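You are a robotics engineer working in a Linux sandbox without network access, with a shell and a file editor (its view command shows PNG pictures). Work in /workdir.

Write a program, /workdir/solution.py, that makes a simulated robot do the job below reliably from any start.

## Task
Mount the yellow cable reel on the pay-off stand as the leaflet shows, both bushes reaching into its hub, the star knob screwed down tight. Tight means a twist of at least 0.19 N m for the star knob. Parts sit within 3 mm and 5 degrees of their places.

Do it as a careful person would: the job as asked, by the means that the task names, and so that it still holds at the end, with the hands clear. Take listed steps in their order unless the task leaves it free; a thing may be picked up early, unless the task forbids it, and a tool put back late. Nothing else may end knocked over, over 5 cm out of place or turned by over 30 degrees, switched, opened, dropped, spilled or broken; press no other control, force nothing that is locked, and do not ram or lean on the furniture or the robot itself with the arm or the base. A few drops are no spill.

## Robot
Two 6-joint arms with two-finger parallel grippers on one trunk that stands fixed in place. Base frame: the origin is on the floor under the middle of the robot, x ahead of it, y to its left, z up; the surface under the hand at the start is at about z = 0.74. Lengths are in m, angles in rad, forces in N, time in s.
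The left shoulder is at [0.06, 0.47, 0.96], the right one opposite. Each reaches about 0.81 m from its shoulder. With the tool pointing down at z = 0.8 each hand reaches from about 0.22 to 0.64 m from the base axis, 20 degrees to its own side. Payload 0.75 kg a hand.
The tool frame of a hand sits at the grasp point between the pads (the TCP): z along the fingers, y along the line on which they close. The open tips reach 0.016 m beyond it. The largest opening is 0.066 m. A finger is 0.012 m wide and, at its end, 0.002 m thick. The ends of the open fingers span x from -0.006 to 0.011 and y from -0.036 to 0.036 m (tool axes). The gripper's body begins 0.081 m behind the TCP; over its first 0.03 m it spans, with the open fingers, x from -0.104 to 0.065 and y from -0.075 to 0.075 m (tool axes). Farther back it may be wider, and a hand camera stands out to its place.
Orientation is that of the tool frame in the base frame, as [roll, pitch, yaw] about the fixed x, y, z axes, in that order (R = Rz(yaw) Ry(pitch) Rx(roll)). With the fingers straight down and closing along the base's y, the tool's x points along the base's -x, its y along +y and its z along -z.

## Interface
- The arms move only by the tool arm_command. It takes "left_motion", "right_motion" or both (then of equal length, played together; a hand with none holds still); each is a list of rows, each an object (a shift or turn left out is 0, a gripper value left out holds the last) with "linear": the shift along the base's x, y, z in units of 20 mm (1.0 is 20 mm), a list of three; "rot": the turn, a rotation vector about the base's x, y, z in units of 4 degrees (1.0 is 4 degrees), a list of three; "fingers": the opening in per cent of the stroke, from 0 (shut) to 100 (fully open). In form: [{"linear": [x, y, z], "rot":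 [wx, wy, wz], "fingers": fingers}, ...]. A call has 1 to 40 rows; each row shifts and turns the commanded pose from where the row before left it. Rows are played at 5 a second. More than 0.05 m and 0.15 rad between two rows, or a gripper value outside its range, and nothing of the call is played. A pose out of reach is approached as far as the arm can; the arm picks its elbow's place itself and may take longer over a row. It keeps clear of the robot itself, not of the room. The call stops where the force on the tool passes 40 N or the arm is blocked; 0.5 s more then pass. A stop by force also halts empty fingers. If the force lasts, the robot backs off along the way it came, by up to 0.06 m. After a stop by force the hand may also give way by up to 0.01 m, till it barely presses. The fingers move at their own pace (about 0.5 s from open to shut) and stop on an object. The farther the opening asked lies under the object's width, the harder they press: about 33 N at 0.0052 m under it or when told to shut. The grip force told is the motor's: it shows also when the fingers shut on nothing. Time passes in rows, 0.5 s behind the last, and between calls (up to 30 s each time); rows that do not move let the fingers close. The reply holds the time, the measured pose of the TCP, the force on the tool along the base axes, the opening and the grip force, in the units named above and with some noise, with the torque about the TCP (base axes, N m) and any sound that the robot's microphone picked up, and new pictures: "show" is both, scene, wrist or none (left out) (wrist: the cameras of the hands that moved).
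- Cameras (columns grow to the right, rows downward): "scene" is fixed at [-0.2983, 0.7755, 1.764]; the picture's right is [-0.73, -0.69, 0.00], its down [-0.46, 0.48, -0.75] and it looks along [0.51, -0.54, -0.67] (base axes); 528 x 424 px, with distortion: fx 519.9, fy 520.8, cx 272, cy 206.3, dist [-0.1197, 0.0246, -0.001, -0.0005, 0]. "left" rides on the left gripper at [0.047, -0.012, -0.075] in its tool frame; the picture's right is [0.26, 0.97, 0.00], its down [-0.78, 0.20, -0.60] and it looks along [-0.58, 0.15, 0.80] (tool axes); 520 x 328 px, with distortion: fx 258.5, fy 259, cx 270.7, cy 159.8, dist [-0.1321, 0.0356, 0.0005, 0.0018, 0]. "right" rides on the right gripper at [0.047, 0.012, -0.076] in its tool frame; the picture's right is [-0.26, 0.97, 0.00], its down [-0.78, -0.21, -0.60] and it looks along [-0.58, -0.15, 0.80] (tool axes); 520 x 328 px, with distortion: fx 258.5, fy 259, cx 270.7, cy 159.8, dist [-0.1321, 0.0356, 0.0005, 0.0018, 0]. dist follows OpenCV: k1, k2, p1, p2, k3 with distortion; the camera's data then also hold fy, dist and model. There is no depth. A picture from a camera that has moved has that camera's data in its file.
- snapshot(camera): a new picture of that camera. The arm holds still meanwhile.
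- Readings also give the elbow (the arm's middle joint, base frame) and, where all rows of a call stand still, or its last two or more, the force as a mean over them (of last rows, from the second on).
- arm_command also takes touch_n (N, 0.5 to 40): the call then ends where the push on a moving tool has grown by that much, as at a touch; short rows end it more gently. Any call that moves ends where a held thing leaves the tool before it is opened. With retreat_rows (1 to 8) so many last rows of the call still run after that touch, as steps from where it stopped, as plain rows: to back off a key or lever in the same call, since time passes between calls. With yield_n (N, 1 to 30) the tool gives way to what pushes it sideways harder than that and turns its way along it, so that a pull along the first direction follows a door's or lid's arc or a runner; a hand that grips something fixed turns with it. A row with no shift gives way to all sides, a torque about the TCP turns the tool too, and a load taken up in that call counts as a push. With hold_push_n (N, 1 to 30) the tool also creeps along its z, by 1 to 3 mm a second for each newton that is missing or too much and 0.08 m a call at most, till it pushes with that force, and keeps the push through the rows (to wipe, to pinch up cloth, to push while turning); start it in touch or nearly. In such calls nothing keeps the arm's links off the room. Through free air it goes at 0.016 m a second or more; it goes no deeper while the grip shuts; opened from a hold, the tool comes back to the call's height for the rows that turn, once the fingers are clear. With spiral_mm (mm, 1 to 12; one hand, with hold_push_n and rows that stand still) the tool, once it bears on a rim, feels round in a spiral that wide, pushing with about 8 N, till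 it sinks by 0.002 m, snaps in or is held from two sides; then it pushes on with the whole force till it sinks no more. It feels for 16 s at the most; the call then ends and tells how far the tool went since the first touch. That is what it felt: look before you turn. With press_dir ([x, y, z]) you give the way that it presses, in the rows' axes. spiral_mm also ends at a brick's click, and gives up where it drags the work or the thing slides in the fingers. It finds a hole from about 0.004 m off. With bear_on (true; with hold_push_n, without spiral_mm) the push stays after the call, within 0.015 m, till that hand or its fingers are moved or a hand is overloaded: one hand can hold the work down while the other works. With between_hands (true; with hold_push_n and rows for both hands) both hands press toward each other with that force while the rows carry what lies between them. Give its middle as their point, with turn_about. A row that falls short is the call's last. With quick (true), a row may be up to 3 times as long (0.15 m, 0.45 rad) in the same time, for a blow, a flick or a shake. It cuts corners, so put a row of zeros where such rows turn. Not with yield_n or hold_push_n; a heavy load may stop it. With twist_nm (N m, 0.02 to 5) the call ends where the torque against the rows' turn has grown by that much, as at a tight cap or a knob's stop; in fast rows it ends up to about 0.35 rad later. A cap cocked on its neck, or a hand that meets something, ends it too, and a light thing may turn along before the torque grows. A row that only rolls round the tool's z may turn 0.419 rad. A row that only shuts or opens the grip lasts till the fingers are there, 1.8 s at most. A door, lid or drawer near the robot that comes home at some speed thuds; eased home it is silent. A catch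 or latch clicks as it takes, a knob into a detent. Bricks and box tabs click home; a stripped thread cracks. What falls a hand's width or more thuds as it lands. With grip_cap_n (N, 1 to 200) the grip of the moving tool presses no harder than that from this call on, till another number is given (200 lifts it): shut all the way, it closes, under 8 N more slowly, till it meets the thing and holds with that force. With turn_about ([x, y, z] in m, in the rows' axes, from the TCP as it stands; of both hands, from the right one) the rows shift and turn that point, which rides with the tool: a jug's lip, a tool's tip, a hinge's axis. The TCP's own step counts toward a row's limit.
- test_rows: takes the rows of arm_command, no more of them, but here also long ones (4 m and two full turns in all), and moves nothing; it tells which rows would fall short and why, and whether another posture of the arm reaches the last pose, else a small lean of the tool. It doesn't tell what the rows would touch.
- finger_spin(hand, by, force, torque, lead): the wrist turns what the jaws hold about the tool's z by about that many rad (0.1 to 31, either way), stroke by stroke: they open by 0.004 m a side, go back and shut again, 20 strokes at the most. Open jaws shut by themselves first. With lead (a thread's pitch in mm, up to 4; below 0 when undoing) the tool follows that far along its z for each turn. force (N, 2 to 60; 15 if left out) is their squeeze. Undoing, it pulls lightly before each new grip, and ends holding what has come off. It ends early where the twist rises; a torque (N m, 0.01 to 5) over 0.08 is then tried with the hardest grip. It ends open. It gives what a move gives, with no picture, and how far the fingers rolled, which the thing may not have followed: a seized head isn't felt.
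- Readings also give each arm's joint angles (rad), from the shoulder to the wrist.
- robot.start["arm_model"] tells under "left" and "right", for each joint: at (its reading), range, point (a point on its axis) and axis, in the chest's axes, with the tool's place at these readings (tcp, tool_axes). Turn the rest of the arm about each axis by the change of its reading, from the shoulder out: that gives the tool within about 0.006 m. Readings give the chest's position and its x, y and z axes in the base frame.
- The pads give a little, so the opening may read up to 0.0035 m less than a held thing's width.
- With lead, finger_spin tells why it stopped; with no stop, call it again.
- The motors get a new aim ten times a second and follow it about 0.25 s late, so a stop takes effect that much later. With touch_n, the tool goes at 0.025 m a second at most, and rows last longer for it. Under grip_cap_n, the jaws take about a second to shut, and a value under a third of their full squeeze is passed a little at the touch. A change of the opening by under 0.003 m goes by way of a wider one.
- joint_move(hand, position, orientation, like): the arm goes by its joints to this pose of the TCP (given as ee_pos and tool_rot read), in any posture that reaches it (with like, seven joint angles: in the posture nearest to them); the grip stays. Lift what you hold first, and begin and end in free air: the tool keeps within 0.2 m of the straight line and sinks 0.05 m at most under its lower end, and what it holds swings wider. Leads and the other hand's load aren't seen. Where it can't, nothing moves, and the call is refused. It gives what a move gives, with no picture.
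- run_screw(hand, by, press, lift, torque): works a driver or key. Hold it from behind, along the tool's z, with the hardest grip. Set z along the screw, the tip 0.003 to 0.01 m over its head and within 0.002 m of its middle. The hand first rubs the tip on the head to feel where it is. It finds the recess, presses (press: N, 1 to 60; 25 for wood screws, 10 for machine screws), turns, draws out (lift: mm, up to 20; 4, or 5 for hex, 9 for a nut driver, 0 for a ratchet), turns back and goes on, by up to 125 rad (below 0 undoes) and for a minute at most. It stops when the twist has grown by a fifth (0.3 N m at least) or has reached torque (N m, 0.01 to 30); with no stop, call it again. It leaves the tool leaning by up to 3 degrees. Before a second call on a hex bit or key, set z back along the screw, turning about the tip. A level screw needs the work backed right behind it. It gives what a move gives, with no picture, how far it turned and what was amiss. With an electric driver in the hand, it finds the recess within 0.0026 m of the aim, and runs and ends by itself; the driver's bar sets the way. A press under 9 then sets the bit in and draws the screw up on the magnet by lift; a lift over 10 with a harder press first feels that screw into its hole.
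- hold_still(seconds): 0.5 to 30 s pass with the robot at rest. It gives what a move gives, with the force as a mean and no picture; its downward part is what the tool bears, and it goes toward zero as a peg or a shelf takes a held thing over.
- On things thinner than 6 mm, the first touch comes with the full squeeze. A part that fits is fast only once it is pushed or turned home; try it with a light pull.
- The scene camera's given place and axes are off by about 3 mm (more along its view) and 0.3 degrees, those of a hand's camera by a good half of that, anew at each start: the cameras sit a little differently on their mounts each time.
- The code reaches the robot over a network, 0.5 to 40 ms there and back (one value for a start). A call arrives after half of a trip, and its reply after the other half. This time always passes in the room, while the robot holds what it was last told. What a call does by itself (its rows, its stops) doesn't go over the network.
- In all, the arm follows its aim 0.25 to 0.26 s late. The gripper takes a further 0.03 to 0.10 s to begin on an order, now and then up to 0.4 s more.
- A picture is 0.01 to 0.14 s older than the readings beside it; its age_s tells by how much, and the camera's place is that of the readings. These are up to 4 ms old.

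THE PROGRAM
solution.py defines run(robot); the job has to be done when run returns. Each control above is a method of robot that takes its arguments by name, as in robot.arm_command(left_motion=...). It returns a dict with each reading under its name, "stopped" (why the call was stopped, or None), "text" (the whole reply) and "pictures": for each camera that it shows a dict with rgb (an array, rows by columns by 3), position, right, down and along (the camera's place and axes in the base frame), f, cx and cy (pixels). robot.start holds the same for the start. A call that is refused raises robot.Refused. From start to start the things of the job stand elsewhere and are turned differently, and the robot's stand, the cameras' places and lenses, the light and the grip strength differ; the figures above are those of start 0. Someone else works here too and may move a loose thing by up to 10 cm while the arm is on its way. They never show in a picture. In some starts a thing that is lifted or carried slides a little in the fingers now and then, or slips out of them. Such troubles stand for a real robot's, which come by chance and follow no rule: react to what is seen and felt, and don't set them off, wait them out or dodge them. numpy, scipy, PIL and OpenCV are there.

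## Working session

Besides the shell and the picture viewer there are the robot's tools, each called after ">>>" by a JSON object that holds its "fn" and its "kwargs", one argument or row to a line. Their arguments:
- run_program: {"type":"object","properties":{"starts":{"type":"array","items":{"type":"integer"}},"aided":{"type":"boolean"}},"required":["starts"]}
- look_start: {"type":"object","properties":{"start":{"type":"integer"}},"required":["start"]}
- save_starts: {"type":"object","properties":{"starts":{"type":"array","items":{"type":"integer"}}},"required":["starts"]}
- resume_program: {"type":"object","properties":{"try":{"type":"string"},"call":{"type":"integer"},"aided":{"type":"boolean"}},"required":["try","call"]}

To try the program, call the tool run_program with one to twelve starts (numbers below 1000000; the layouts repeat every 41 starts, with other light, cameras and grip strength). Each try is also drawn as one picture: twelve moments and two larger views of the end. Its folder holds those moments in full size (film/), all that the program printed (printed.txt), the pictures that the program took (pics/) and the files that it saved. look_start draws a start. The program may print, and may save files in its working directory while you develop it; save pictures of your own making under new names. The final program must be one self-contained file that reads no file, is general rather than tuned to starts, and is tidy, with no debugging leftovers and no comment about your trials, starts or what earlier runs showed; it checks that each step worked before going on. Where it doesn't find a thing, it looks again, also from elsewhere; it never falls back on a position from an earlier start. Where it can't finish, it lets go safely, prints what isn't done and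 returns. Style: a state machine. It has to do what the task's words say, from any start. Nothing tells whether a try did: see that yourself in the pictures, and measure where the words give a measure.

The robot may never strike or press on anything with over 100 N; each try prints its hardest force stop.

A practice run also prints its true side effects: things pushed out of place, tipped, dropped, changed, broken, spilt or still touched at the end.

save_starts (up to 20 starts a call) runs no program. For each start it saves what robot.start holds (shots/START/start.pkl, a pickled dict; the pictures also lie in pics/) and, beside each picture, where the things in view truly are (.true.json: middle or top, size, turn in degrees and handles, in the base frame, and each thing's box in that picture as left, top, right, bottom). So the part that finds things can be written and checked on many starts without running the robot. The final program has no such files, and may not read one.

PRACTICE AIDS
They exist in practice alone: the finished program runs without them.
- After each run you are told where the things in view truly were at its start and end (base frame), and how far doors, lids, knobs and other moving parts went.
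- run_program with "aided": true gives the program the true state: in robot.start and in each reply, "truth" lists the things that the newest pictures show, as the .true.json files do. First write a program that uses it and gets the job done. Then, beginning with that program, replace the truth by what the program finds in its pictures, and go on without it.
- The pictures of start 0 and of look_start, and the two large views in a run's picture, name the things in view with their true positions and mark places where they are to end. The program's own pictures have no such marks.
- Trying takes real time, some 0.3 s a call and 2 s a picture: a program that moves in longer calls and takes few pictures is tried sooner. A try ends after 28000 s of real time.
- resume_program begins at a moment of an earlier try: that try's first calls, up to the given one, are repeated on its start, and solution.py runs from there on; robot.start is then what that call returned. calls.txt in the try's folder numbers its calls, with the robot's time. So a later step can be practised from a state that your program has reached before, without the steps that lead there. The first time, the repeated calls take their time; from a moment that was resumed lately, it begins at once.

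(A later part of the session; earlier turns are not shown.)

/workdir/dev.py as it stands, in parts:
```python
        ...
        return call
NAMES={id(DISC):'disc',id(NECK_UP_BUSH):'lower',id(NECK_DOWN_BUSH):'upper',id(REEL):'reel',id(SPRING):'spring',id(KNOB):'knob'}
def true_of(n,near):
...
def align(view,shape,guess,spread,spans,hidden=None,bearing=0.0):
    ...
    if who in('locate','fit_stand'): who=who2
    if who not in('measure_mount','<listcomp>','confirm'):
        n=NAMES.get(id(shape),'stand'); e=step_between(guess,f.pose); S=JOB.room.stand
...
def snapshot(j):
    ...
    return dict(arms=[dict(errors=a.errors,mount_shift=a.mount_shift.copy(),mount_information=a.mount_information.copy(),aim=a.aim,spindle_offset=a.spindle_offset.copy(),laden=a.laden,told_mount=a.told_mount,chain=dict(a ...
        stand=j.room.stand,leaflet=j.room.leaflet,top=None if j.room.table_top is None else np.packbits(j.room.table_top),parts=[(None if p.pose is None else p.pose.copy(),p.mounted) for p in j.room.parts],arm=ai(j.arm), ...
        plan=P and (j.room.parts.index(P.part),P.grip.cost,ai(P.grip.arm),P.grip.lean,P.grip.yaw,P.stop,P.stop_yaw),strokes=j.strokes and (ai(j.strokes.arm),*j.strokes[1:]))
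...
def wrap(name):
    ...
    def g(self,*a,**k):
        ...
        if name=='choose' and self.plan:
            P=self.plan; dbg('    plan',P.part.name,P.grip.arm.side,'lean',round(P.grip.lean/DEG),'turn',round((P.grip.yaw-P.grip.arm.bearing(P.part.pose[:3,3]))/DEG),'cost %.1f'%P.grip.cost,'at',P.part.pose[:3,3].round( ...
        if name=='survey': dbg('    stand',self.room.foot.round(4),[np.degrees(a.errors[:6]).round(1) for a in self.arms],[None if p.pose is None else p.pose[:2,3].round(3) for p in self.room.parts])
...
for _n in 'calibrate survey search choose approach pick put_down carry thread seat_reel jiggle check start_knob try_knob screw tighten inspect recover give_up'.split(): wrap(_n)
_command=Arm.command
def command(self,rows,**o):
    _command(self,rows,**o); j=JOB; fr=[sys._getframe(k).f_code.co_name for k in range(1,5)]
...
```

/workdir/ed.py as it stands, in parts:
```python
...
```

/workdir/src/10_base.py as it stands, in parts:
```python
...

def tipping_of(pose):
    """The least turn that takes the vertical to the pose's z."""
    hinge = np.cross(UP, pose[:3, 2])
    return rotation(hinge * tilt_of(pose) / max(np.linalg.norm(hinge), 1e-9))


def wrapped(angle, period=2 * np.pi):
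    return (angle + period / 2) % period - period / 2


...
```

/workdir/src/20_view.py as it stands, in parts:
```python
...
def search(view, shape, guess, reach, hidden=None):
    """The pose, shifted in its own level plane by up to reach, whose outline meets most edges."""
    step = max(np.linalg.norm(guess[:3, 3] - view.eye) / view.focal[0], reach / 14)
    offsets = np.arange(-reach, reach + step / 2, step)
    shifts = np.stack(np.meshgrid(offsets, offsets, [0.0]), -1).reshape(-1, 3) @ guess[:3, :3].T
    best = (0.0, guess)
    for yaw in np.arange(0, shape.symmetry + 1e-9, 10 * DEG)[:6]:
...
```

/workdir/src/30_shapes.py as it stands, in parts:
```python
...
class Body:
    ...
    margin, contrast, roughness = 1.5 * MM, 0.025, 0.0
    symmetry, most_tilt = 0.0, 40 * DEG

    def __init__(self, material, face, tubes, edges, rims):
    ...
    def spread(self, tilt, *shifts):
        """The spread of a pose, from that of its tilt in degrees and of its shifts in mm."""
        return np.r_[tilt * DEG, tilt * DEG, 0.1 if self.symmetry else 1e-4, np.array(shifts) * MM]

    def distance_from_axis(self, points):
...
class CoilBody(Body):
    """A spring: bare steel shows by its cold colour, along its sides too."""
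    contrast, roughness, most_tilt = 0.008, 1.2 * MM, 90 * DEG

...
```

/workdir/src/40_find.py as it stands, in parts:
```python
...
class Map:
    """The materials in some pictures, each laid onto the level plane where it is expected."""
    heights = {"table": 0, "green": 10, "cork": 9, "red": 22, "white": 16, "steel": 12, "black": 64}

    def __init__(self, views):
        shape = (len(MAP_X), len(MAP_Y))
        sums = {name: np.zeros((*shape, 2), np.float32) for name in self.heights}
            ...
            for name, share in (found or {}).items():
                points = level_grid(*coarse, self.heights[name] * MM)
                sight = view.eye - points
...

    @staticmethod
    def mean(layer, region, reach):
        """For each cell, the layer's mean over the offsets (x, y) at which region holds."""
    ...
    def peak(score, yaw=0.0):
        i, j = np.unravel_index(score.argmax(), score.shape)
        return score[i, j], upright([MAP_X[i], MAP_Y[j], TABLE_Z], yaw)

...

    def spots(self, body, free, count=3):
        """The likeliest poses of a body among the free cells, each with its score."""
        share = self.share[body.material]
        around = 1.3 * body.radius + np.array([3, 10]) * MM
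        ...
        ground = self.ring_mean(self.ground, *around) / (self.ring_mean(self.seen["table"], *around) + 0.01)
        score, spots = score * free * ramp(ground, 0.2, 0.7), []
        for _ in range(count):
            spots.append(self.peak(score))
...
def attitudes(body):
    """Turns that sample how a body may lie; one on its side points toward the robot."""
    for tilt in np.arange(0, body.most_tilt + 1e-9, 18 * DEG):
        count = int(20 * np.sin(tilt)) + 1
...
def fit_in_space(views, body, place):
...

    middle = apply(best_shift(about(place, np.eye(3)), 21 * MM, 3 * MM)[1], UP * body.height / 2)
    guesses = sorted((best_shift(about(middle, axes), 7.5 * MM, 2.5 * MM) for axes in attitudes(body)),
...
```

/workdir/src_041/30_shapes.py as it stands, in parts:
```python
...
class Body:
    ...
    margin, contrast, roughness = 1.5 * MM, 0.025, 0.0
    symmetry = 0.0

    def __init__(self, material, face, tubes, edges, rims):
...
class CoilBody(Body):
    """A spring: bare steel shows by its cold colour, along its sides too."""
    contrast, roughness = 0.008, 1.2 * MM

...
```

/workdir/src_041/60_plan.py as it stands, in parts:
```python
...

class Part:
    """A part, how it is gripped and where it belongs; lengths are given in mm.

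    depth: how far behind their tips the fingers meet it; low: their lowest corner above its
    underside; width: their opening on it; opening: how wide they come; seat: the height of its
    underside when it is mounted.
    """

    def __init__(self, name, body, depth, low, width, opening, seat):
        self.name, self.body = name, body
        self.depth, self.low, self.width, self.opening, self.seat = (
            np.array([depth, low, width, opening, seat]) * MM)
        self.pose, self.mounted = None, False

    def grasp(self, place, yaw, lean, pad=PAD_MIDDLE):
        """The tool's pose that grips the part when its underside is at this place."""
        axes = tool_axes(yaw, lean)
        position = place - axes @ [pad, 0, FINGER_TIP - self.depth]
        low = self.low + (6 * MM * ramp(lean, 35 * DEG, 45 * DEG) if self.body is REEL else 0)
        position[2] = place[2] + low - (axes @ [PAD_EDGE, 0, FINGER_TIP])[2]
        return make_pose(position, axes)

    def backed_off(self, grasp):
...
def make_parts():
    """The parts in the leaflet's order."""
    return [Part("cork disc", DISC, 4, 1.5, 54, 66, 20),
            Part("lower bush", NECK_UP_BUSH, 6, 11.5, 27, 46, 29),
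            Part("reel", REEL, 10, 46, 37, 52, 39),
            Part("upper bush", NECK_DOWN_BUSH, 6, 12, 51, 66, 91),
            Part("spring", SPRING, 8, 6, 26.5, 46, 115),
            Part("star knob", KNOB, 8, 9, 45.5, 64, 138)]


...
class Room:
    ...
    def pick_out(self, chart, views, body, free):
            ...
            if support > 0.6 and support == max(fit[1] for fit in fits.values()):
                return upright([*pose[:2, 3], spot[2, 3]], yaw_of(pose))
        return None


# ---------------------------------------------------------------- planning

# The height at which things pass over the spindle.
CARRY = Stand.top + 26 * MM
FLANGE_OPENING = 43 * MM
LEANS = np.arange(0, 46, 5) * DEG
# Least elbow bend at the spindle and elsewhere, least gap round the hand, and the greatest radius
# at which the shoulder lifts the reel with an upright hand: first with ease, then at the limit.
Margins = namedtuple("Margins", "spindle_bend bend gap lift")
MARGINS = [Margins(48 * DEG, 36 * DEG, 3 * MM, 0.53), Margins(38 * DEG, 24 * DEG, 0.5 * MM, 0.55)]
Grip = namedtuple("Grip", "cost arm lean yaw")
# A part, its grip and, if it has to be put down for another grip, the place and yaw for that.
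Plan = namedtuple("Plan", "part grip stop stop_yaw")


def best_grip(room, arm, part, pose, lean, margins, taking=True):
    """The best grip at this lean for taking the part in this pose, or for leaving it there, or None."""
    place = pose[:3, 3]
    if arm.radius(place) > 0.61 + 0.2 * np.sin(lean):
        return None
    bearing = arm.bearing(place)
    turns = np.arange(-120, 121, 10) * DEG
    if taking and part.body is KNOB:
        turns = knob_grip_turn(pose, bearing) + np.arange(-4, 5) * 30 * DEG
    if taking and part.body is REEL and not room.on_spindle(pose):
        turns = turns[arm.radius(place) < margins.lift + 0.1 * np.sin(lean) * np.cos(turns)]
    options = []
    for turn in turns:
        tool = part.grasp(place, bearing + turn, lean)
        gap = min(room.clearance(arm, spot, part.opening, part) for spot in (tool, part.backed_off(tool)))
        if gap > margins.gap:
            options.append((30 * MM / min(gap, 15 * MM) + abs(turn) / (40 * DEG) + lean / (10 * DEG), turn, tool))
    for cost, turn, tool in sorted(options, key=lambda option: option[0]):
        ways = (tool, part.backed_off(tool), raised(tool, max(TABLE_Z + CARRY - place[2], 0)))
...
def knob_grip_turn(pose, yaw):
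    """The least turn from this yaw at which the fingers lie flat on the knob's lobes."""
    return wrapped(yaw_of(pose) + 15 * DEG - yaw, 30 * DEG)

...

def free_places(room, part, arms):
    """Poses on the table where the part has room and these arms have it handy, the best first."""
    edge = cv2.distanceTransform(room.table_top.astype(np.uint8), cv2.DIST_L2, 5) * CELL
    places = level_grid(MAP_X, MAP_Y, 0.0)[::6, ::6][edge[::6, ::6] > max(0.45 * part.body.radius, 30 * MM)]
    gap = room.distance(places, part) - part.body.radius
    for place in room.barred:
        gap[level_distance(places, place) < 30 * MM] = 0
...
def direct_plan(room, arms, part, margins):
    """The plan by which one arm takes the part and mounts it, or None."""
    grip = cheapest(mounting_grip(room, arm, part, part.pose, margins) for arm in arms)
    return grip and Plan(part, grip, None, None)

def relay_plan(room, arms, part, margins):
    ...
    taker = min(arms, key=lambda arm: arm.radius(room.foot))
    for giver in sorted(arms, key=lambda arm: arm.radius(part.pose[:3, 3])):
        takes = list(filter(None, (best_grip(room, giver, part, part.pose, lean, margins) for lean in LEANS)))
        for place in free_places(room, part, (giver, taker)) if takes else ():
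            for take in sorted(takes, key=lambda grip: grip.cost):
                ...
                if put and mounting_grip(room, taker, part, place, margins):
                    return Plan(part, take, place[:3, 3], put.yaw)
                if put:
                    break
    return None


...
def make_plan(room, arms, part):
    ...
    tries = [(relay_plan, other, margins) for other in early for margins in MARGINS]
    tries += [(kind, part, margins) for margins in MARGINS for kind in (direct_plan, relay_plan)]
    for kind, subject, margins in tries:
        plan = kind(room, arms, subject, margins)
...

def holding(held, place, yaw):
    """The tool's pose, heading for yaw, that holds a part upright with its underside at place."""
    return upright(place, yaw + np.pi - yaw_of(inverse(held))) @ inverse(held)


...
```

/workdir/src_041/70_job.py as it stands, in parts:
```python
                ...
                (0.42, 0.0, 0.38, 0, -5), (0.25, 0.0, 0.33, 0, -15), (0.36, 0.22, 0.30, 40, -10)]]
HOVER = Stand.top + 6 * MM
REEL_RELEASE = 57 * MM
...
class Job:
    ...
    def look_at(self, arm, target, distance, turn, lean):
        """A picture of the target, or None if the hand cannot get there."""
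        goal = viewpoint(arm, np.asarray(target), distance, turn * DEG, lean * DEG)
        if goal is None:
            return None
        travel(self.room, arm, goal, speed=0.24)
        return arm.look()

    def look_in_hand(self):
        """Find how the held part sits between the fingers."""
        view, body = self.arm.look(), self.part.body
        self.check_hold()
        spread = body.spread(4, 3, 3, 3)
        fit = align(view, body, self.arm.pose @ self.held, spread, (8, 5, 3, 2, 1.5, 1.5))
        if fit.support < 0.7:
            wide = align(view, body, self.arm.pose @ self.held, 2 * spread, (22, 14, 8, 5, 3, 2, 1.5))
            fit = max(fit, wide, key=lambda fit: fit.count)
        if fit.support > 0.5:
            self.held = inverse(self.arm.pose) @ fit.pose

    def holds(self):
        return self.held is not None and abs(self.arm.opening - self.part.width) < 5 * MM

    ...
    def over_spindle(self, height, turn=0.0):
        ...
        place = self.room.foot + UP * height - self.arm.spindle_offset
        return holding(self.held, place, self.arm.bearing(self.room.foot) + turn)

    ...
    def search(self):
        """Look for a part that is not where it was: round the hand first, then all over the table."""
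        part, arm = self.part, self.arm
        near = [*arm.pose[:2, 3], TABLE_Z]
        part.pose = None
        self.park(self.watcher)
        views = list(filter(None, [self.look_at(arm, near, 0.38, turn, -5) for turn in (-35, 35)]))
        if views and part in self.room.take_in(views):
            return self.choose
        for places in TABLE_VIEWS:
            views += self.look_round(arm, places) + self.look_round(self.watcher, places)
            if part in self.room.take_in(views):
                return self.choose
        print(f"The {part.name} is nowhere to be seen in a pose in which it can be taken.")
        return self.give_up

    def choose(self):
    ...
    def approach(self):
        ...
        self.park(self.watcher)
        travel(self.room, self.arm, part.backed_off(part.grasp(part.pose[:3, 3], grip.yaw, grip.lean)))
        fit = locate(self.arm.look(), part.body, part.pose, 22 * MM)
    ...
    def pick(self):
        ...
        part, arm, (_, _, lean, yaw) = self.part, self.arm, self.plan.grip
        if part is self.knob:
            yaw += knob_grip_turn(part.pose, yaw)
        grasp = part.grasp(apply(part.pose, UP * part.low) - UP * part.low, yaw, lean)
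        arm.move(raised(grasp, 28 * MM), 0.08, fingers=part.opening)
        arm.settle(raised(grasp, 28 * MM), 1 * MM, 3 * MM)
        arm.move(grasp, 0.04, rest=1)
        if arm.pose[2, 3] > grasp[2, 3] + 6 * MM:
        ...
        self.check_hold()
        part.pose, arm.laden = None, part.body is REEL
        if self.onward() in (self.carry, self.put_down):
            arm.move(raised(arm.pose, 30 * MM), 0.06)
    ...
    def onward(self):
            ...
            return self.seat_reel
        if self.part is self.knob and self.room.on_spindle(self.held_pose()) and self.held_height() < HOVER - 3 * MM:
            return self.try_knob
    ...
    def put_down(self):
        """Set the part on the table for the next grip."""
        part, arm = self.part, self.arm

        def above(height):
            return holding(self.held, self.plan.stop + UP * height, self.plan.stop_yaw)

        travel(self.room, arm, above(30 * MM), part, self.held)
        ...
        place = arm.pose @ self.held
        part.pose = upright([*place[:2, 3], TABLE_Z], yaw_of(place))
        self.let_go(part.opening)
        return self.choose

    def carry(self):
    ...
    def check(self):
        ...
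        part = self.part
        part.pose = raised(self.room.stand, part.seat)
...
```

```bash
cd /workdir; export MALLOC_TRIM_THRESHOLD_=1000000000 MALLOC_MMAP_THRESHOLD_=1000000000; cat > /tmp/l.py <<'E'
from v import *
E=pickle.load(open('drops.pkl','rb'))
for k,e in enumerate(E):
    S=e['check']['stand'][:3,3]
    print(k,e['run'],e['n'],'r%.0f z%.0f t%d'%(1e3*level_distance(e['centre'],S),(e['centre'][2]-.74)*1e3,e['tilt']),'wide',len(e['wide']),'close',len(e['close']),'later',len(e['later']),'mounted',sum(m for _,m in e['check']['parts']))
print(E[0].keys())
E
PYTHONPATH=. python /tmp/l.py; python sl.py 03 04 2>&1 | tail -30
```

```text
034_start5 200 t351 PICK upper bush le [stop 209] stopped in row 1 (lef [0.3734, 0.0001, 0.7975] ['true [0.373, 0.008, 0.752] t180 y-110.0'] ['true [0.375, 0.006, 0.752] t180 y-115.0']
034_start5 200 t351 PICK upper bush le PRINT Trouble: the upper bush is  ['true [0.373, 0.008, 0.752] t180 y-110.0'] ['true [0.375, 0.006, 0.752] t180 y-115.0']
034_start5 366 t603 SCREW star knob lef [stop 401] stopped in row 13 (le [0.5021, 0.1175, 0.9274] ['true [0.497, 0.12, 0.898] t0 y95.0'] ['true [0.497, 0.12, 0.891] t0 y153.0']
035_start3 138 t217 CARRY reel right le [stop 139] stopped in row 7 (rig [0.3388, 0.0108, 0.9591] ['true [0.34, -0.002, 0.793] t1 y-22.0'] ['true [0.336, -0.007, 0.773] t0 y-18.0']
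035_start48 75 t124 PICK lower bush le PRINT Trouble: the lower bush is  ['true [0.239, -0.066, 0.752] t0 y25.0'] ['true [0.21, 0.019, 0.752] t0 y26.0']
037_start0 164 t230 CARRY star knob rig [stop 166] stopped in row 3 (rig [0.404, 0.1166, 0.9481] ['true [0.397, 0.12, 0.899] t0 y56.0'] ['true [0.397, 0.12, 0.899] t0 y63.0']
039_start48 51 t87 CARRY cork disc rig [stop 53] stopped in row 12 (rig [0.4181, 0.0201, 0.9167] ['true [0.429, -0.3, 0.777] t1 y-8.0'] ['true [0.404, 0.018, 0.761] t9 y39.0']
039_start50 43 t82 PICK cork disc rig PRINT Trouble: the cork disc is   ['true [0.548, -0.226, 0.744] t0 y-106.0'] ['true [0.489, -0.148, 0.744] t0 y-116.0']
039_start56 247 t381 CARRY star knob rig [stop 248] stopped in row 7 (rig [0.4391, -0.2051, 0.945] ['true [0.436, -0.21, 0.782] t0 y8.0'] ['true [0.416, -0.303, 0.752] t180 y-49.0']
039_start56 469 t820 CARRY star knob rig [stop 470] stopped in row 7 (rig [0.4812, -0.2869, 0.9192] ['true [0.474, -0.289, 0.78] t179 y-52.0'] ['true [0.471, -0.284, 0.752] t180 y-61.0']
040_start87 197 t429 PICK cork disc lef PRINT Trouble: the cork disc is   ['true [0.476, 0.036, 0.756] t180 y38.0'] ['true [0.477, 0.038, 0.756] t180 y38.0']Traceback (most recent call last):
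  File "/tmp/l.py", line 1, in <module>
    from v import *
  File "/workdir/v.py", line 1, in <module>
    from tl import *
  File "/workdir/tl.py", line 2, in <module>
    exec(''.join(open(f).read() for f in sorted(glob.glob('/workdir/src/[1-6]*.py'))))
    ~~~~^^^^^^^^^^^^^^^^^^^^^^^^^^^^^^^^^^^^^^^^^^^^^^^^^^^^^^^^^^^^^^^^^^^^^^^^^^^^^^
  File "<string>", line 5, in <module>
ModuleNotFoundError: No module named 'cv2'
```

```bash
cd /workdir; cp -r src src_pre_recovery; grep -h -o "'name': '[a-z ]*bush[a-z ]*'" -r runs/041_start20/ 2>/dev/null | sort | uniq -c | head; python - <<'E'
import json,glob
f=sorted(glob.glob('/workdir/shots/0/pics/*scene*.true.json'))[0]
print([t['name'] for t in (lambda j: j if isinstance(j,list) else j.get('things',j))(json.load(open(f)))])
E
cat > /tmp/e.py <<'E'
from ed import sub
sub('10_base.py',
'''def tipping_of(pose):
    """The least turn that takes the vertical to the pose's z."""
    hinge = np.cross(UP, pose[:3, 2])
    return rotation(hinge * tilt_of(pose) / max(np.linalg.norm(hinge), 1e-9))
''','''def tipping_of(pose):
    """The pose without its spin: at its place, with the least turn that takes the vertical to its z."""
    hinge = np.cross(UP, pose[:3, 2])
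    return make_pose(pose[:3, 3], rotation(hinge * tilt_of(pose) / max(np.linalg.norm(hinge), 1e-9)))


def spin_of(pose):
    return yaw_of(inverse(tipping_of(pose)) @ pose)
''')
sub('20_view.py',
'''"""The pose, shifted in its own level plane by up to reach, whose outline meets most edges."""''',
'''"""The pose, shifted sideways by up to reach, whose outline meets most edges."""''',
'''.reshape(-1, 3) @ guess[:3, :3].T
''','''.reshape(-1, 3)
''')
sub('30_shapes.py',
'''    symmetry, most_tilt = 0.0, 40 * DEG
''','''    symmetry = 0.0
''',
'''        return np.r_[tilt * DEG, tilt * DEG, 0.1 if self.symmetry else 1e-4, np.array(shifts) * MM]
''','''        return np.r_[tilt * DEG, tilt * DEG, 0.1 if self.symmetry else tilt * DEG, np.array(shifts) * MM]

    def middle(self, pose):
        return apply(pose, UP * self.height / 2)

    def lowest(self, pose):
        """The height of the body's lowest point above the table."""
        corners = self.tubes[:, 2:] * pose[2, 2] - self.tubes[:, [1]] * np.sin(tilt_of(pose))
        return pose[2, 3] + corners.min() - TABLE_Z
''',
'''    contrast, roughness, most_tilt = 0.008, 1.2 * MM, 90 * DEG''','''    contrast, roughness = 0.008, 1.2 * MM''')
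sub('40_find.py',
'''    """The materials in some pictures, each laid onto the level plane where it is expected."""''',
'''    """The materials in some pictures, each laid onto the level plane where it is expected over a floor."""''',
'''    def __init__(self, views):
        shape =''','''    def __init__(self, views, floor=0.0):
        self.floor = floor
        shape =''',
'''level_grid(*coarse, self.heights[name] * MM)''','''level_grid(*coarse, floor + self.heights[name] * MM)''',
'''    @staticmethod
    def peak(score, yaw=0.0):''','''    def peak(self, score, yaw=0.0):''',
'''upright([MAP_X[i], MAP_Y[j], TABLE_Z], yaw)''','''upright([MAP_X[i], MAP_Y[j], TABLE_Z + self.floor], yaw)''',
'''    def spots(self, body, free, count=3):
        """The likeliest poses of a body among the free cells, each with its score."""
''','''    def spots(self, body, free, alone=True):
        """The likeliest poses of a body among the free cells, with their scores; alone: with ground round it."""
''',
'''        score, spots = score * free * ramp(ground, 0.2, 0.7), []
        for _ in range(count):''','''        score, spots = score * free * (ramp(ground, 0.2, 0.7) if alone else 1), []
        for _ in range(3):''',
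'''    for tilt in np.arange(0, body.most_tilt + 1e-9, 18 * DEG):''','''    for tilt in np.arange(0, 91, 18) * DEG:''',
'''    middle = apply(best_shift(about(place, np.eye(3)), 21 * MM, 3 * MM)[1], UP * body.height / 2)''',
'''    middle = body.middle(best_shift(about(place, np.eye(3)), 21 * MM, 3 * MM)[1])''')
sub('60_plan.py',
'''class Part:
    """A part, how it is gripped and where it belongs; lengths are given in mm.

    depth: how far behind their tips the fingers meet it; low: their lowest corner above its
    underside; width: their opening on it; opening: how wide they come; seat: the height of its
    underside when it is mounted.
    """

    def __init__(self, name, body, depth, low, width, opening, seat):
        self.name, self.body = name, body
        self.depth, self.low, self.width, self.opening, self.seat = (
            np.array([depth, low, width, opening, seat]) * MM)
        self.pose, self.mounted = None, False

    def grasp(self, place, yaw, lean, pad=PAD_MIDDLE):
        """The tool's pose that grips the part when its underside is at this place."""
        axes = tool_axes(yaw, lean)
        position = place - axes @ [pad, 0, FINGER_TIP - self.depth]
        low = self.low + (6 * MM * ramp(lean, 35 * DEG, 45 * DEG) if self.body is REEL else 0)
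        position[2] = place[2] + low - (axes @ [PAD_EDGE, 0, FINGER_TIP])[2]
        return make_pose(position, axes)
''','''# How a body is gripped, in mm: how far behind their tips the fingers meet it, their lowest corner
# above its underside, their opening on it, and how wide they come.
HOLDS = {DISC: (4, 1.5, 54, 66), NECK_UP_BUSH: (6, 11.5, 27, 46), NECK_DOWN_BUSH: (6, 12, 51, 66),
         REEL: (10, 46, 37, 52), SPRING: (8, 6, 26.5, 46), KNOB: (8, 9, 45.5, 64), HUB_UP_KNOB: (6, 15.3, 29, 46)}
# A body that seems to tilt by less than this stands level.
LEVEL = 6 * DEG


class Part:
    """A part, with the height of its underside when mounted (mm) and its bodies: right way up, then upside down."""

    def __init__(self, name, seat, *bodies):
        self.name, self.seat, self.bodies = name, seat * MM, bodies
        self.mounted = False
        # From when it is lifted until it is set down or seen again, it may tumble.
        self.lifted = False
        self.lie(bodies[0], None)

    def lie(self, body, pose):
        self.body, self.pose = body, pose
        self.depth, self.low, self.width, self.opening = np.array(HOLDS[body]) * MM

    @property
    def upside_down(self):
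        return self.body is not self.bodies[0]

    def grasp(self, place, yaw, lean, pad=PAD_MIDDLE):
        """The tool's pose that grips the part when it stands level with its underside at this place."""
        axes = tool_axes(yaw, lean)
        position = place - axes @ [pad, 0, FINGER_TIP - self.depth]
        low = self.low + (6 * MM * ramp(lean, 35 * DEG, 45 * DEG) if self.body is REEL else 0)
        corner = PAD_EDGE if lean >= 0 else 2 * PAD_MIDDLE - PAD_EDGE
        position[2] = place[2] + low - (axes @ [corner, 0, FINGER_TIP])[2]
        return make_pose(position, axes)

    def grasp_in(self, pose, yaw, lean):
        """The grasp on the part in this pose; it tips with the part."""
        if tilt_of(pose) < LEVEL:
            return self.grasp(apply(pose, UP * self.low) - UP * self.low, yaw, lean)
        return tipping_of(pose) @ self.grasp(np.zeros(3), yaw, lean)
''',
'''    return [Part("cork disc", DISC, 4, 1.5, 54, 66, 20),
            Part("lower bush", NECK_UP_BUSH, 6, 11.5, 27, 46, 29),
            Part("reel", REEL, 10, 46, 37, 52, 39),
            Part("upper bush", NECK_DOWN_BUSH, 6, 12, 51, 66, 91),
            Part("spring", SPRING, 8, 6, 26.5, 46, 115),
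            Part("star knob", KNOB, 8, 9, 45.5, 64, 138)]
''','''    return [Part("cork disc", 20, DISC), Part("lower bush", 29, NECK_UP_BUSH, NECK_DOWN_BUSH),
            Part("reel", 39, REEL), Part("upper bush", 91, NECK_DOWN_BUSH, NECK_UP_BUSH),
            Part("spring", 115, SPRING), Part("star knob", 138, KNOB, HUB_UP_KNOB)]
''',
'''                return upright([*pose[:2, 3], spot[2, 3]], yaw_of(pose))
        return None
''','''                return upright([*pose[:2, 3], spot[2, 3]], yaw_of(pose))
        return None

    def likely_places(self, views, part):
        """Where a part's colour shows, on the table or on top of the mounted reel; the clearest first."""
        spots = []
        tops = [other.seat + REEL.height for other in self.parts if other.mounted and other.body is REEL]
        for floor in (0.0, *tops):
            cells = level_grid(MAP_X, MAP_Y, floor + 15 * MM)
            free = level_distance(cells, self.foot) < REEL.radius + 10 * MM if floor else self.table_top
            free = free & (self.distance(cells, part) > 3 * MM)
            spots += Map(views, floor).spots(part.body, free, alone=False)
        return [part.body.middle(spot) for score, spot in sorted(spots, key=lambda found: -found[0]) if score > 0.2]

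    def make_out(self, views, part, place):
        """Find how a part lies that has its middle near this place; tells whether it is there."""
        fits = {body: fit_in_space(views, body, place) for body in (part.bodies if part.lifted else [part.body])}
        body = max(fits, key=lambda body: fits[body][1] + 0.02 * (body is part.bodies[0]))
        pose, support = fits[body]
        if support < 0.55:
            return False
        if tilt_of(pose) < LEVEL:
            pose = upright(body.middle(pose) - UP * body.height / 2, yaw_of(pose))
        for floor in (0.0, Stand.plate):
            if abs(body.lowest(pose) - floor) < 4 * MM:
                pose = raised(pose, floor - body.lowest(pose))
        part.lie(body, pose)
        part.lifted = False
        return True
''',
'''# A part, its grip and, if it has to be put down for another grip, the place and yaw for that.''',
'''# A part, its grip and, if it has to be put down for another grip, the pose and yaw for that.''',
'''    if arm.radius(place) > 0.61 + 0.2 * np.sin(lean):
        return None''','''    tipped = tilt_of(pose) > LEVEL
    if arm.radius(place) > 0.61 + 0.2 * (tipped or abs(np.sin(lean))):
        return None''',
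'''        tool = part.grasp(place, bearing + turn, lean)
        gap = min(room.clearance(arm, spot, part.opening, part) for spot in (tool, part.backed_off(tool)))
        if gap > margins.gap:
            options.append((30 * MM / min(gap, 15 * MM) + abs(turn) / (40 * DEG) + lean / (10 * DEG), turn, tool))
''','''        tool = part.grasp_in(pose, bearing + turn, lean)
        slant, roll = np.pi - tilt_of(tool), abs(np.arcsin(tool[2, 1]))
        if slant > MOST_SLANT + 2 * DEG or roll > 20 * DEG:
            continue
        if tipped and apply(tool, finger_points(part.opening))[:, 2].min() < TABLE_Z + 1 * MM:
            continue
        gap = min(room.clearance(arm, spot, part.opening, part) for spot in (tool, part.backed_off(tool)))
        if gap > margins.gap:
            cost = 30 * MM / min(gap, 15 * MM) + abs(turn) / (40 * DEG) + (slant + 2 * roll) / (10 * DEG)
            options.append((cost, turn, tool))
''',
'''LEANS = np.arange(0, 46, 5) * DEG
''','''LEANS = np.arange(0, 46, 5) * DEG
# How far from the vertical the hand slants at the table when it tips a part.
MOST_SLANT = 50 * DEG
''',
'''    return wrapped(yaw_of(pose) + 15 * DEG - yaw, 30 * DEG)''','''    return wrapped(spin_of(pose) + 15 * DEG - yaw, 30 * DEG)''',
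'''def free_places(room, part, arms):
    """Poses on the table where the part has room and these arms have it handy, the best first."""
    edge = cv2.distanceTransform(room.table_top.astype(np.uint8), cv2.DIST_L2, 5) * CELL
    places = level_grid(MAP_X, MAP_Y, 0.0)[::6, ::6][edge[::6, ::6] > max(0.45 * part.body.radius, 30 * MM)]
    gap = room.distance(places, part) - part.body.radius
''','''def free_places(room, part, arms, play=0.0):
    """Poses on the table where the part has room, with this play, and these arms have it handy; the best first."""
    edge = cv2.distanceTransform(room.table_top.astype(np.uint8), cv2.DIST_L2, 5) * CELL - play
    places = level_grid(MAP_X, MAP_Y, 0.0)[::6, ::6][edge[::6, ::6] > max(0.45 * part.body.radius, 30 * MM)]
    gap = room.distance(places, part) - part.body.radius - play
''',
'''    grip = cheapest(mounting_grip(room, arm, part, part.pose, margins) for arm in arms)
''','''    if tilt_of(part.pose) > 35 * DEG:
        return None
    grip = cheapest(mounting_grip(room, arm, part, part.pose, margins) for arm in arms)
''',
'''    for giver in sorted(arms, key=lambda arm: arm.radius(part.pose[:3, 3])):
        takes = list(filter(None, (best_grip(room, giver, part, part.pose, lean, margins) for lean in LEANS)))
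''','''    leans = LEANS if tilt_of(part.pose) < LEVEL else np.r_[LEANS, -LEANS[1:]]
    for giver in sorted(arms, key=lambda arm: arm.radius(part.pose[:3, 3])):
        takes = list(filter(None, (best_grip(room, giver, part, part.pose, lean, margins) for lean in leans)))
''',
'''                    return Plan(part, take, place[:3, 3], put.yaw)
                if put:
                    break
    return None
''','''                    return Plan(part, take, place, put.yaw)
                if put:
                    break
    return None


def turning_plan(room, arms, part, margins):
    """The plan by which a part that lies upside down is tipped over its rim as far as can be, or None."""
    def leaving(arm, place, yaw, lean):
        pose = make_pose(place[:3, 3], rotation(heading(yaw + np.pi / 2) * (lean + np.sign(lean) * MOST_SLANT)))
        pose = raised(pose, -part.body.lowest(pose))
        return pose, best_grip(room, arm, part, pose, lean, margins, taking=False)

    for size, sign, arm in product(np.array([75, 60, 50, 45]) * DEG, (1, -1), arms):
        take = best_grip(room, arm, part, part.pose, sign * size, margins)
        places = free_places(room, part, [arm], play=30 * MM) if take else []
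        for place, turn in product(places, np.array([90, -90, 60, -60, 30, -30, 0]) * DEG):
            yaw = arm.bearing(place[:3, 3]) + turn
            stop, put = leaving(arm, place, yaw, take.lean)
            if put and leaving(arm, place, yaw, -take.lean)[1]:
                return Plan(part, take, stop, put.yaw)
    return None
''',
'''    tries += [(kind, part, margins) for margins in MARGINS for kind in (direct_plan, relay_plan)]
''','''    if part.upside_down:
        tries += [(kind, part, margins) for kind in (turning_plan, relay_plan) for margins in MARGINS]
    else:
        tries += [(kind, part, margins) for margins in MARGINS for kind in (direct_plan, relay_plan)]
''',
'''def holding(held, place, yaw):
    """The tool's pose, heading for yaw, that holds a part upright with its underside at place."""
    return upright(place, yaw + np.pi - yaw_of(inverse(held))) @ inverse(held)
''','''def holding(held, pose, yaw):
    """The tool's pose, heading for yaw, that holds a part with the place and the axis of this pose."""
    closing = held[1, :3]
    return tipping_of(pose) @ upright([0, 0, 0], yaw + np.arctan2(closing[0], closing[1])) @ inverse(held)
''')
sub('70_job.py',
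'''HOVER = Stand.top''','''# Turn and lean of close pictures of a part that lies anyhow; the first three with a free sight are taken.
CLOSE_VIEWS = [(-45, -10), (45, -10), (0, 25), (70, 15), (-70, 15), (0, -30), (100, -5), (-100, -5)]
HOVER = Stand.top''',
'''        """A picture of the target, or None if the hand cannot get there."""
        goal = viewpoint(arm, np.asarray(target), distance, turn * DEG, lean * DEG)
        if goal is None:
            return None
        travel(self.room, arm, goal, speed=0.24)
        return arm.look()
''','''        """A picture of the target, or None if the hand cannot get there."""
        goal = viewpoint(arm, np.asarray(target), distance, turn * DEG, lean * DEG)
        if goal is None:
            return None
        travel(self.room, arm, goal, speed=0.24)
        return arm.look()

    def examine(self, place):
        """Look at a place from three sides; tells whether the part lies there, and notes how."""
        def in_sight(turn, lean):
            goal = viewpoint(arm, place, 0.26, turn * DEG, lean * DEG)
            if goal is None or self.room.clearance(arm, goal, FULL_OPENING) < 5 * MM:
                return False
            sight = np.linspace(place, apply(goal, arm.told_mount[:3, 3]), 40)[5:]
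            return self.room.distance(sight, self.part).min() > 3 * MM

        arm = self.arm = min(self.arms, key=lambda arm: arm.radius(place))
        self.park(self.watcher)
        views = [self.look_at(arm, place, 0.26, *way) for way in [way for way in CLOSE_VIEWS if in_sight(*way)][:3]]
        return len(views) > 1 and self.room.make_out(views, self.part, place)
''',
'''        return holding(self.held, place, self.arm''','''        return holding(self.held, upright(place), self.arm''',
'''        part, arm = self.part, self.arm
        near = [*arm.pose[:2, 3], TABLE_Z]
        part.pose = None
        self.park(self.watcher)
        views = list(filter(None, [self.look_at(arm, near, 0.38, turn, -5) for turn in (-35, 35)]))
        if views and part in self.room.take_in(views):
            return self.choose
        for places in TABLE_VIEWS:
            views += self.look_round(arm, places) + self.look_round(self.watcher, places)
            if part in self.room.take_in(views):
                return self.choose
        print(f"The {part.name} is nowhere to be seen in a pose in which it can be taken.")
        return self.give_up
''','''        part, near = self.part, [*self.arm.pose[:2, 3], TABLE_Z]
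        part.pose = None
        self.park(self.watcher)
        views = list(filter(None, [self.look_at(self.arm, near, 0.38, turn, -5) for turn in (-35, 35)]))
        examined = []
        for places in ([], *TABLE_VIEWS):
            for arm in (self.arm, self.watcher) if places else ():
                views += self.look_round(arm, places)
            if part in self.room.take_in(views):
                if part.lifted:
                    self.examine(part.body.middle(part.pose))
                return self.choose
            for place in self.room.likely_places(views, part)[:2]:
                if all(np.linalg.norm(place - other) > 15 * MM for other in examined):
                    examined.append(place)
                    if self.examine(place):
                        return self.choose
        print(f"The {part.name} is nowhere to be seen.")
        return self.give_up
''',
'''part.backed_off(part.grasp(part.pose[:3, 3], grip.yaw, grip.lean)))''','''part.backed_off(part.grasp_in(part.pose, grip.yaw, grip.lean)))''',
'''        if part is self.knob:
            yaw += knob_grip_turn(part.pose, yaw)
        grasp = part.grasp(apply(part.pose, UP * part.low) - UP * part.low, yaw, lean)
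        arm.move(raised(grasp, 28 * MM), 0.08, fingers=part.opening)
        arm.settle(raised(grasp, 28 * MM), 1 * MM, 3 * MM)
''','''        if part.body is KNOB:
            yaw += knob_grip_turn(part.pose, yaw)
        grasp = part.grasp_in(part.pose, yaw, lean)
        ready = nudged(grasp, np.r_[0, 0, 0, 28 * MM * (UP if tilt_of(part.pose) < LEVEL else part.pose[:3, 2])])
        arm.move(ready, 0.08, fingers=part.opening)
        arm.settle(ready, 1 * MM, 3 * MM)
''',
'''        part.pose, arm.laden = None, part.body is REEL
''','''        part.pose, part.lifted, arm.laden = None, True, part.body is REEL
''',
'''        if self.part is self.knob and self.room.on_spindle''','''        if self.part.body is KNOB and self.room.on_spindle''',
'''        """Set the part on the table for the next grip."""
        part, arm = self.part, self.arm

        def above(height):
            return holding(self.held, self.plan.stop + UP * height, self.plan.stop_yaw)
''','''        """Set the part on the table for the next grip; one that is set on its rim is looked at again."""
        part, arm, stop = self.part, self.arm, self.plan.stop

        def above(height):
            return holding(self.held, raised(stop, height), self.plan.stop_yaw)
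''',
'''        part.pose = upright([*place[:2, 3], TABLE_Z], yaw_of(place))
        self.let_go(part.opening)
        return self.choose
''','''        if tilt_of(stop) > LEVEL:
            self.let_go(FULL_OPENING)
            return self.choose if self.examine(part.body.middle(place)) else self.search
        part.pose, part.lifted = upright([*place[:2, 3], TABLE_Z], yaw_of(place)), False
        self.let_go(part.opening)
        return self.choose
''',
'''        part.pose = raised(self.room.stand, part.seat)
        self.park(self.arm)
''','''        part.lie(part.bodies[0], raised(self.room.stand, part.seat))
        self.park(self.arm)
''',
'''self.room.barred.append(self.plan.stop)''','''self.room.barred.append(self.plan.stop[:3, 3])''',
'''self.plan._replace(stop=place[:3, 3], stop_yaw=grip.yaw)''','''self.plan._replace(stop=place, stop_yaw=grip.yaw)''')
E
python /tmp/e.py; cat > /tmp/t.py <<'E'
from tl import *
rng=np.random.default_rng(0)
p=make_parts()[3]
for yaw,lean in((.3,.5),(2,-.7),(-1,0)):
    pose=make_pose([.4,.1,.75],rotation([.5,.8,0])@rotation([0,0,.7])); g=p.grasp_in(pose,yaw,lean); held=inverse(g)@pose
    print(np.abs(holding(held,pose,yaw)-g).max(),spin_of(pose))
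E
python /tmp/t.py
```

```text
['cork brake disc', 'flanged bush', 'yellow cable reel', 'flanged bush', 'brake spring', 'star knob']
3.608224830031759e-16 0.7
3.608224830031759e-16 0.7
3.3306690738754696e-16 0.7
```

```bash
cd /workdir; export MALLOC_TRIM_THRESHOLD_=1000000000 MALLOC_MMAP_THRESHOLD_=1000000000; cat > d8.py <<'E'
from v import *
View.place=lambda s:None
E=pickle.load(open('drops.pkl','rb'))
IDX=dict(disc=0,lower=1,reel=2,upper=3,spring=4,knob=5)
def setup(e):
    c=e['check']
    class Rb: start=e['start']
    arms=[Arm(Rb,h) for h in('left','right')]
    for a,d in zip(arms,c['arms']): a.errors=d['errors']
    cal=Calibration(arms); cal.stand=c['stand']; R=Room(cal,make_parts()); R.leaflet=c['leaflet']; R.table_top=np.unpackbits(c['top']).reshape(len(MAP_X),-1)>0
    for p,(q,m) in zip(R.parts,c['parts']): p.pose,p.mounted=q,m
    p=R.parts[IDX[e['n']]]; p.pose=None; p.lifted=True
    return R,arms,p
def show(P,R):
    g=P.grip; return '%s %s lean%d turn%d'%(P.part.name[:5],g.arm.side[0],round(g.lean/DEG),round((g.yaw-g.arm.bearing(P.part.pose[:3,3]))/DEG))+('' if P.stop is None else ' stop(%.2f,%.2f) t%d turn%d'%(*P.stop[:2,3],tilt_of(P.stop)/DEG,round((P.stop_yaw-g.arm.bearing(P.stop[:3,3]))/DEG)))
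if __name__=='__main__':
  for k,e in enumerate(E):
    if sys.argv[1:] and str(k) not in sys.argv[1:]: continue
    if e['centre'][2]<.7 or level_distance(e['centre'],e['check']['stand'][:3,3])<.012: continue
    if not e['close'] and e['centre'][2]<.755 : continue
    R,arms,p=setup(e); V=[mkview(l) for l in e['wide']]
    f=p in R.take_in(V); out='take_in '+('%.0f'%(1e3*np.linalg.norm(p.body.middle(p.pose)-e['centre'])) if f else '-')
    p.pose=None
    C=R.likely_places(V,p); out+=' cand '+' '.join('%.0f'%(1e3*np.linalg.norm(c-e['centre'])) for c in C)
    if e['close']:
        g=min(C[:2] or [e['centre']],key=lambda c:np.linalg.norm(c-e['centre'])); t0=time.time()
        ok=R.make_out([mkview(l) for l in e['close'][:3]],p,g)
        if ok:
            out+=' | flip%d t%.0f d%.0f %.0fs'%(p.upside_down,tilt_of(p.pose)/DEG,1e3*np.linalg.norm(p.body.middle(p.pose)-e['centre']),time.time()-t0); t0=time.time()
            try: out+=' | '+show(make_plan(R,arms,p),R)
            except Trouble: out+=' | NO PLAN'
            out+=' %.0fs'%(time.time()-t0)
        else: out+=' | not made out'
    print(k,e['n'],'r%.0f z%.0f t%d:'%(1e3*level_distance(e['centre'],R.foot),(e['centre'][2]-.74)*1e3,e['tilt']),out,flush=True)
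E
timeout 570 python d8.py
```

```text
1 upper r38 z114 t154: take_in - cand 5 375 395 420 74 129 | flip0 t26 d4 23s | upper r lean35 turn20 2s
2 spring r34 z105 t69: take_in - cand 393 81 426 114 336 46 | not made out
4 knob r197 z12 t180: take_in 2 cand 1 276 | flip1 t0 d3 78s | star  r lean45 turn70 stop(0.51,-0.40) t95 turn-90 27s
5 upper r135 z18 t14: take_in - cand 9 192 334 232 115 | flip1 t14 d8 14s | NO PLAN 26s
7 spring r58 z116 t0: take_in - cand 291 244 310 48 81 100 | not made out
10 knob r53 z117 t0: take_in - cand 3 159 212 189 | flip0 t0 d8 43s | star  l lean0 turn-12 0s
11 upper r54 z117 t0: take_in - cand 3 416 366 141 43 73 | flip1 t0 d4 14s | upper r lean50 turn20 stop(0.51,-0.54) t99 turn90 1s
21 upper r210 z12 t0: take_in - cand 5 327 467 240 | flip1 t0 d4 14s | upper r lean50 turn60 stop(0.51,-0.54) t99 turn90 1s
22 spring r182 z13 t90: take_in - cand 4 315 250 389 202 247 | not made out
24 knob r205 z12 t180: take_in 4 cand 7 | flip1 t0 d2 58s | star  r lean45 turn40 stop(0.51,-0.54) t94 turn90 22s
26 disc r39 z23 t13: take_in - cand 19
27 disc r88 z16 t180: take_in 12 cand 12
29 lower r50 z33 t22: take_in 12 cand 22 240 449 | flip0 t22 d4 28s | lower l lean20 turn50 3s
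30 reel r214 z33 t0: take_in 5 cand 3
31 reel r215 z33 t0: take_in 3 cand 5 228
33 disc r57 z21 t9: take_in 9 cand 18 536
36 lower r151 z18 t15: take_in 11 cand 8 287 365 | flip0 t16 d4 24s | lower l lean15 turn-110 3s
38 upper r77 z117 t180: take_in - cand 2 313 309 345 42 156 | flip0 t0 d3 24s | upper l lean15 turn0 2s
39 spring r33 z87 t90: take_in - cand 156 190 116 83 48 65 | not made out
42 upper r202 z12 t0: take_in - cand 1 401 272 189 269 | flip1 t0 d2 26s | upper r lean50 turn50 stop(0.40,-0.18) t100 turn90 2s
45 spring r114 z23 t0: take_in - cand 167 188 17 394 325 186
48 knob r108 z24 t0: take_in 13 cand 13
```

```bash
cd /workdir; export MALLOC_TRIM_THRESHOLD_=1000000000 MALLOC_MMAP_THRESHOLD_=1000000000; (timeout 400 python d8.py 51 56 58 60 65 66 > /tmp/o1 &) ; timeout 400 python d8.py 49 64; cat > /tmp/t.py <<'E'
from d8 import *
e=E[5]; R,arms,p=setup(e)
R.make_out([mkview(l) for l in e['close'][:3]],p,e['centre'])
print(R.foot,p.pose.round(3),[a.radius(p.pose[:3,3]) for a in arms])
for a in arms:
  for lean in np.arange(-45,46,15)*DEG:
    row=[]
    for turn in np.arange(-120,121,20)*DEG:
        t=p.grasp_in(p.pose,a.bearing(p.pose[:3,3])+turn,lean)
        gap=min(R.clearance(a,s,p.opening,p) for s in (t,p.backed_off(t)))
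        row.append('%4.0f%s'%(gap*1e3,'*' if a.reaches(t,24*DEG) else ' '))
    print(a.side,round(lean/DEG),*row)
E
python /tmp/t.py; cat /tmp/o1
```

```text
49 knob r238 z12 t180: take_in - cand 3 | flip1 t0 d3 75s | star  l lean45 turn-40 stop(0.49,0.60) t95 turn90 24s
64 knob r34 z115 t14: take_in - cand 4 131 | flip0 t14 d0 71s | star  r lean35 turn-1 1s
[0.4039848  0.12280332 0.74      ] [[ 0.894 -0.373  0.247  0.527]
 [ 0.385  0.923 -0.001  0.061]
 [-0.228  0.097  0.969  0.746]
 [ 0.     0.     0.     1.   ]] [np.float64(0.6211474528562976), np.float64(0.707582226885952)]
left -45  -24   -19     8     8     6   -25   -70   -91   -92   -91   -85   -46    -4 
left -30  -10    -4    11    14    13    -5   -46   -70   -74   -73   -59   -18     2 
left -15    4     3    14    14    14     7   -15   -33   -35   -35   -23     3     8 
left 0   18    14    14    14    12     7     7    -3    -3    -5     4    14    14 
left 15   10    12     9     9    -0    -8   -13    -9   -13    -4     2    14    14 
left 30  -26   -17    -8     1    -9   -19*  -29*  -26*  -29*  -12    -5    11    14 
left 45  -75   -58   -32    -2   -21*  -28*  -44*  -41*  -42*  -27   -15     9    14 
right -45   -7   -44   -86   -92   -92   -89   -72   -22   -14   -26   -45   -54   -50 
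right -30    3   -23   -63   -73   -74   -71   -41    -4    -8   -10   -21   -19   -12 
right -15   12     0   -25   -36   -36   -31   -12     8     6     2     9    12    12 
right 0   12     5     2    -5    -4    -2    13    14    14    14    14    16    20 
right 15    1   -14   -10   -12   -12     1     8    14    14    14     9    11    10 
right 30  -12   -28   -25   -28   -23   -10     3    14    14     5    -9   -18   -26 
right 45  -25   -41   -41   -44   -33   -20    -6    14    14    -4   -35   -61   -76 
51 disc r121 z12 t16: take_in 9 cand 9 | flip0 t15 d4 12s | cork  r lean35 turn-100 3s
56 reel r130 z42 t6: take_in 9 cand 13 | flip0 t6 d3 28s | reel l lean5 turn0 4s
58 upper r374 z12 t0: take_in - cand 2 607 397 328 | flip1 t0 d2 25s | upper r lean50 turn80 stop(0.48,-0.30) t100 turn90 1s
60 spring r97 z23 t0: take_in - cand 14 408 167 252 175 102
65 upper r131 z21 t177: take_in 10 cand 11 407 220 119
```

```bash
cd /workdir; cat > /tmp/e.py <<'E'
from ed import sub
sub('60_plan.py','''        places = free_places(room, part, [arm], play=30 * MM) if take else []''','''        places = free_places(room, part, [arm], play=30 * MM)[::3] if take else []''')
sub('/workdir/dev.py',"id(KNOB):'knob'}","id(KNOB):'knob',id(HUB_UP_KNOB):'knob'}",
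"if who not in('measure_mount','<listcomp>','confirm'):","if who not in('measure_mount','<listcomp>','confirm','refined'):",
"'stop',P.stop)","'stop',None if P.stop is None else (P.stop[:3,3].round(3),round(tilt_of(P.stop)/DEG),round((P.stop_yaw-P.grip.arm.bearing(P.stop[:3,3]))/DEG)))",
"_command=Arm.command\n",'''_fis=fit_in_space
def fit_in_space(views,body,place):
    t0=time.time(); p,s=_fis(views,body,place); m=body.middle(p)
    dbg('    %d SPACE %s%s n%d s%.2f t%.0f at%s %.0fs'%(JOB.robot.n,NAMES[id(body)],'^'*(body is HUB_UP_KNOB),len(views),s,tilt_of(p)/DEG,m.round(3),time.time()-t0),true_of(NAMES[id(body)],m))
    return p,s
_command=Arm.command
''',
"parts=[(None if p.pose is None else p.pose.copy(),p.mounted) for p in j.room.parts],","parts=[(None if p.pose is None else p.pose.copy(),p.mounted) for p in j.room.parts],flipped=[p.upside_down for p in j.room.parts],")
E
python /tmp/e.py
cat > exp_turn.py <<'E'
RESUME=[]
ST=dict(tasks=[1,1,5,5],cur=None,n=0)
Job.next_part=property(lambda self:self.room.parts[ST['cur'] or 1])
_choose=Job.choose
def choose(self):
    p=self.next_part; ST['n']+=1
    if ST['cur'] is None or p.pose is not None and not p.upside_down and tilt_of(p.pose)<LEVEL or ST['n']>7:
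        dbg('TASK end',ST['cur'],'after',ST['n'])
        if not ST['tasks']: return None
        ST['cur']=ST['tasks'].pop(0); ST['n']=0; p=self.next_part; p.bodies=p.bodies[::-1]
    return _choose(self)
Job.choose=choose
def direct_plan(*a): return None
E
cp exp_turn.py exp.py; sh build.sh; python -c "import ast;ast.parse(open('solution.py').read())"; rm -f dbg.txt
```

```text
(no output)
```

>>> {"fn": "run_program", "kwargs": {
  "starts": [0,3],
  "aided": true
}}

```text
start 0: the program ran to its end; ended at 1143 s after 384 calls; force stops 0; side effects: none; picture: runs/042_start0/film.png
truly, at the start (base frame, m): cork brake disc middle [0.433, -0.043, 0.744], turned 145.0 degrees; flanged bush middle [0.446, -0.204, 0.752], turned -19.0 degrees; yellow cable reel middle [0.462, 0.325, 0.773], turned -90.0 degrees; flanged bush middle [0.331, -0.103, 0.752], turned -106.0 degrees; brake spring middle [0.261, 0.135, 0.751], turned -63.0 degrees; star knob middle [0.528, -0.14, 0.752], turned -21.0 degrees
truly, at the end (base frame, m): cork brake disc middle [0.437, -0.039, 0.744], turned 144.0 degrees; flanged bush middle [0.467, -0.301, 0.752], turned 74.0 degrees; yellow cable reel middle [0.462, 0.325, 0.773], turned -90.0 degrees; flanged bush middle [0.331, -0.103, 0.752], turned -106.0 degrees; brake spring middle [0.261, 0.135, 0.751], turned -63.0 degrees; star knob middle [0.481, 0.606, 0.752], turned -149.0 degrees; orbit crank middle [0.377, -0.765, 0.753], turned -90.0 degrees

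start 3: the program ran to its end; ended at 921 s after 344 calls; force stops 0; side effects: payoff knob on the floor; picture: runs/042_start3/film.png
truly, at the start (base frame, m): cork brake disc middle [0.405, -0.222, 0.744], turned -68.0 degrees; flanged bush middle [0.46, -0.483, 0.752], turned 21.0 degrees; yellow cable reel middle [0.525, 0.138, 0.773], turned 2.0 degrees; flanged bush middle [0.54, -0.219, 0.752], turned -73.0 degrees; brake spring middle [0.401, -0.368, 0.751], turned 80.0 degrees; star knob middle [0.606, -0.439, 0.752], turned 52.0 degrees
truly, at the end (base frame, m): cork brake disc middle [0.405, -0.222, 0.744], turned -68.0 degrees; flanged bush middle [0.508, -0.564, 0.752], turned 132.0 degrees; yellow cable reel middle [0.525, 0.138, 0.773], turned 2.0 degrees; flanged bush middle [0.54, -0.219, 0.752], turned -73.0 degrees; brake spring middle [0.401, -0.368, 0.751], turned 80.0 degrees; star knob middle [0.218, -0.202, 0.025], turned 105.0 degrees
Trouble: the lower bush is not where it was.
Trouble: the right arm was stopped: stopped in row 7 (right hand): the held thing left the tool; the commanded pose is now the measured one.
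The star knob is nowhere to be seen.
Not done: cork disc, lower bush, reel, upper bush, spring, star knob.
```

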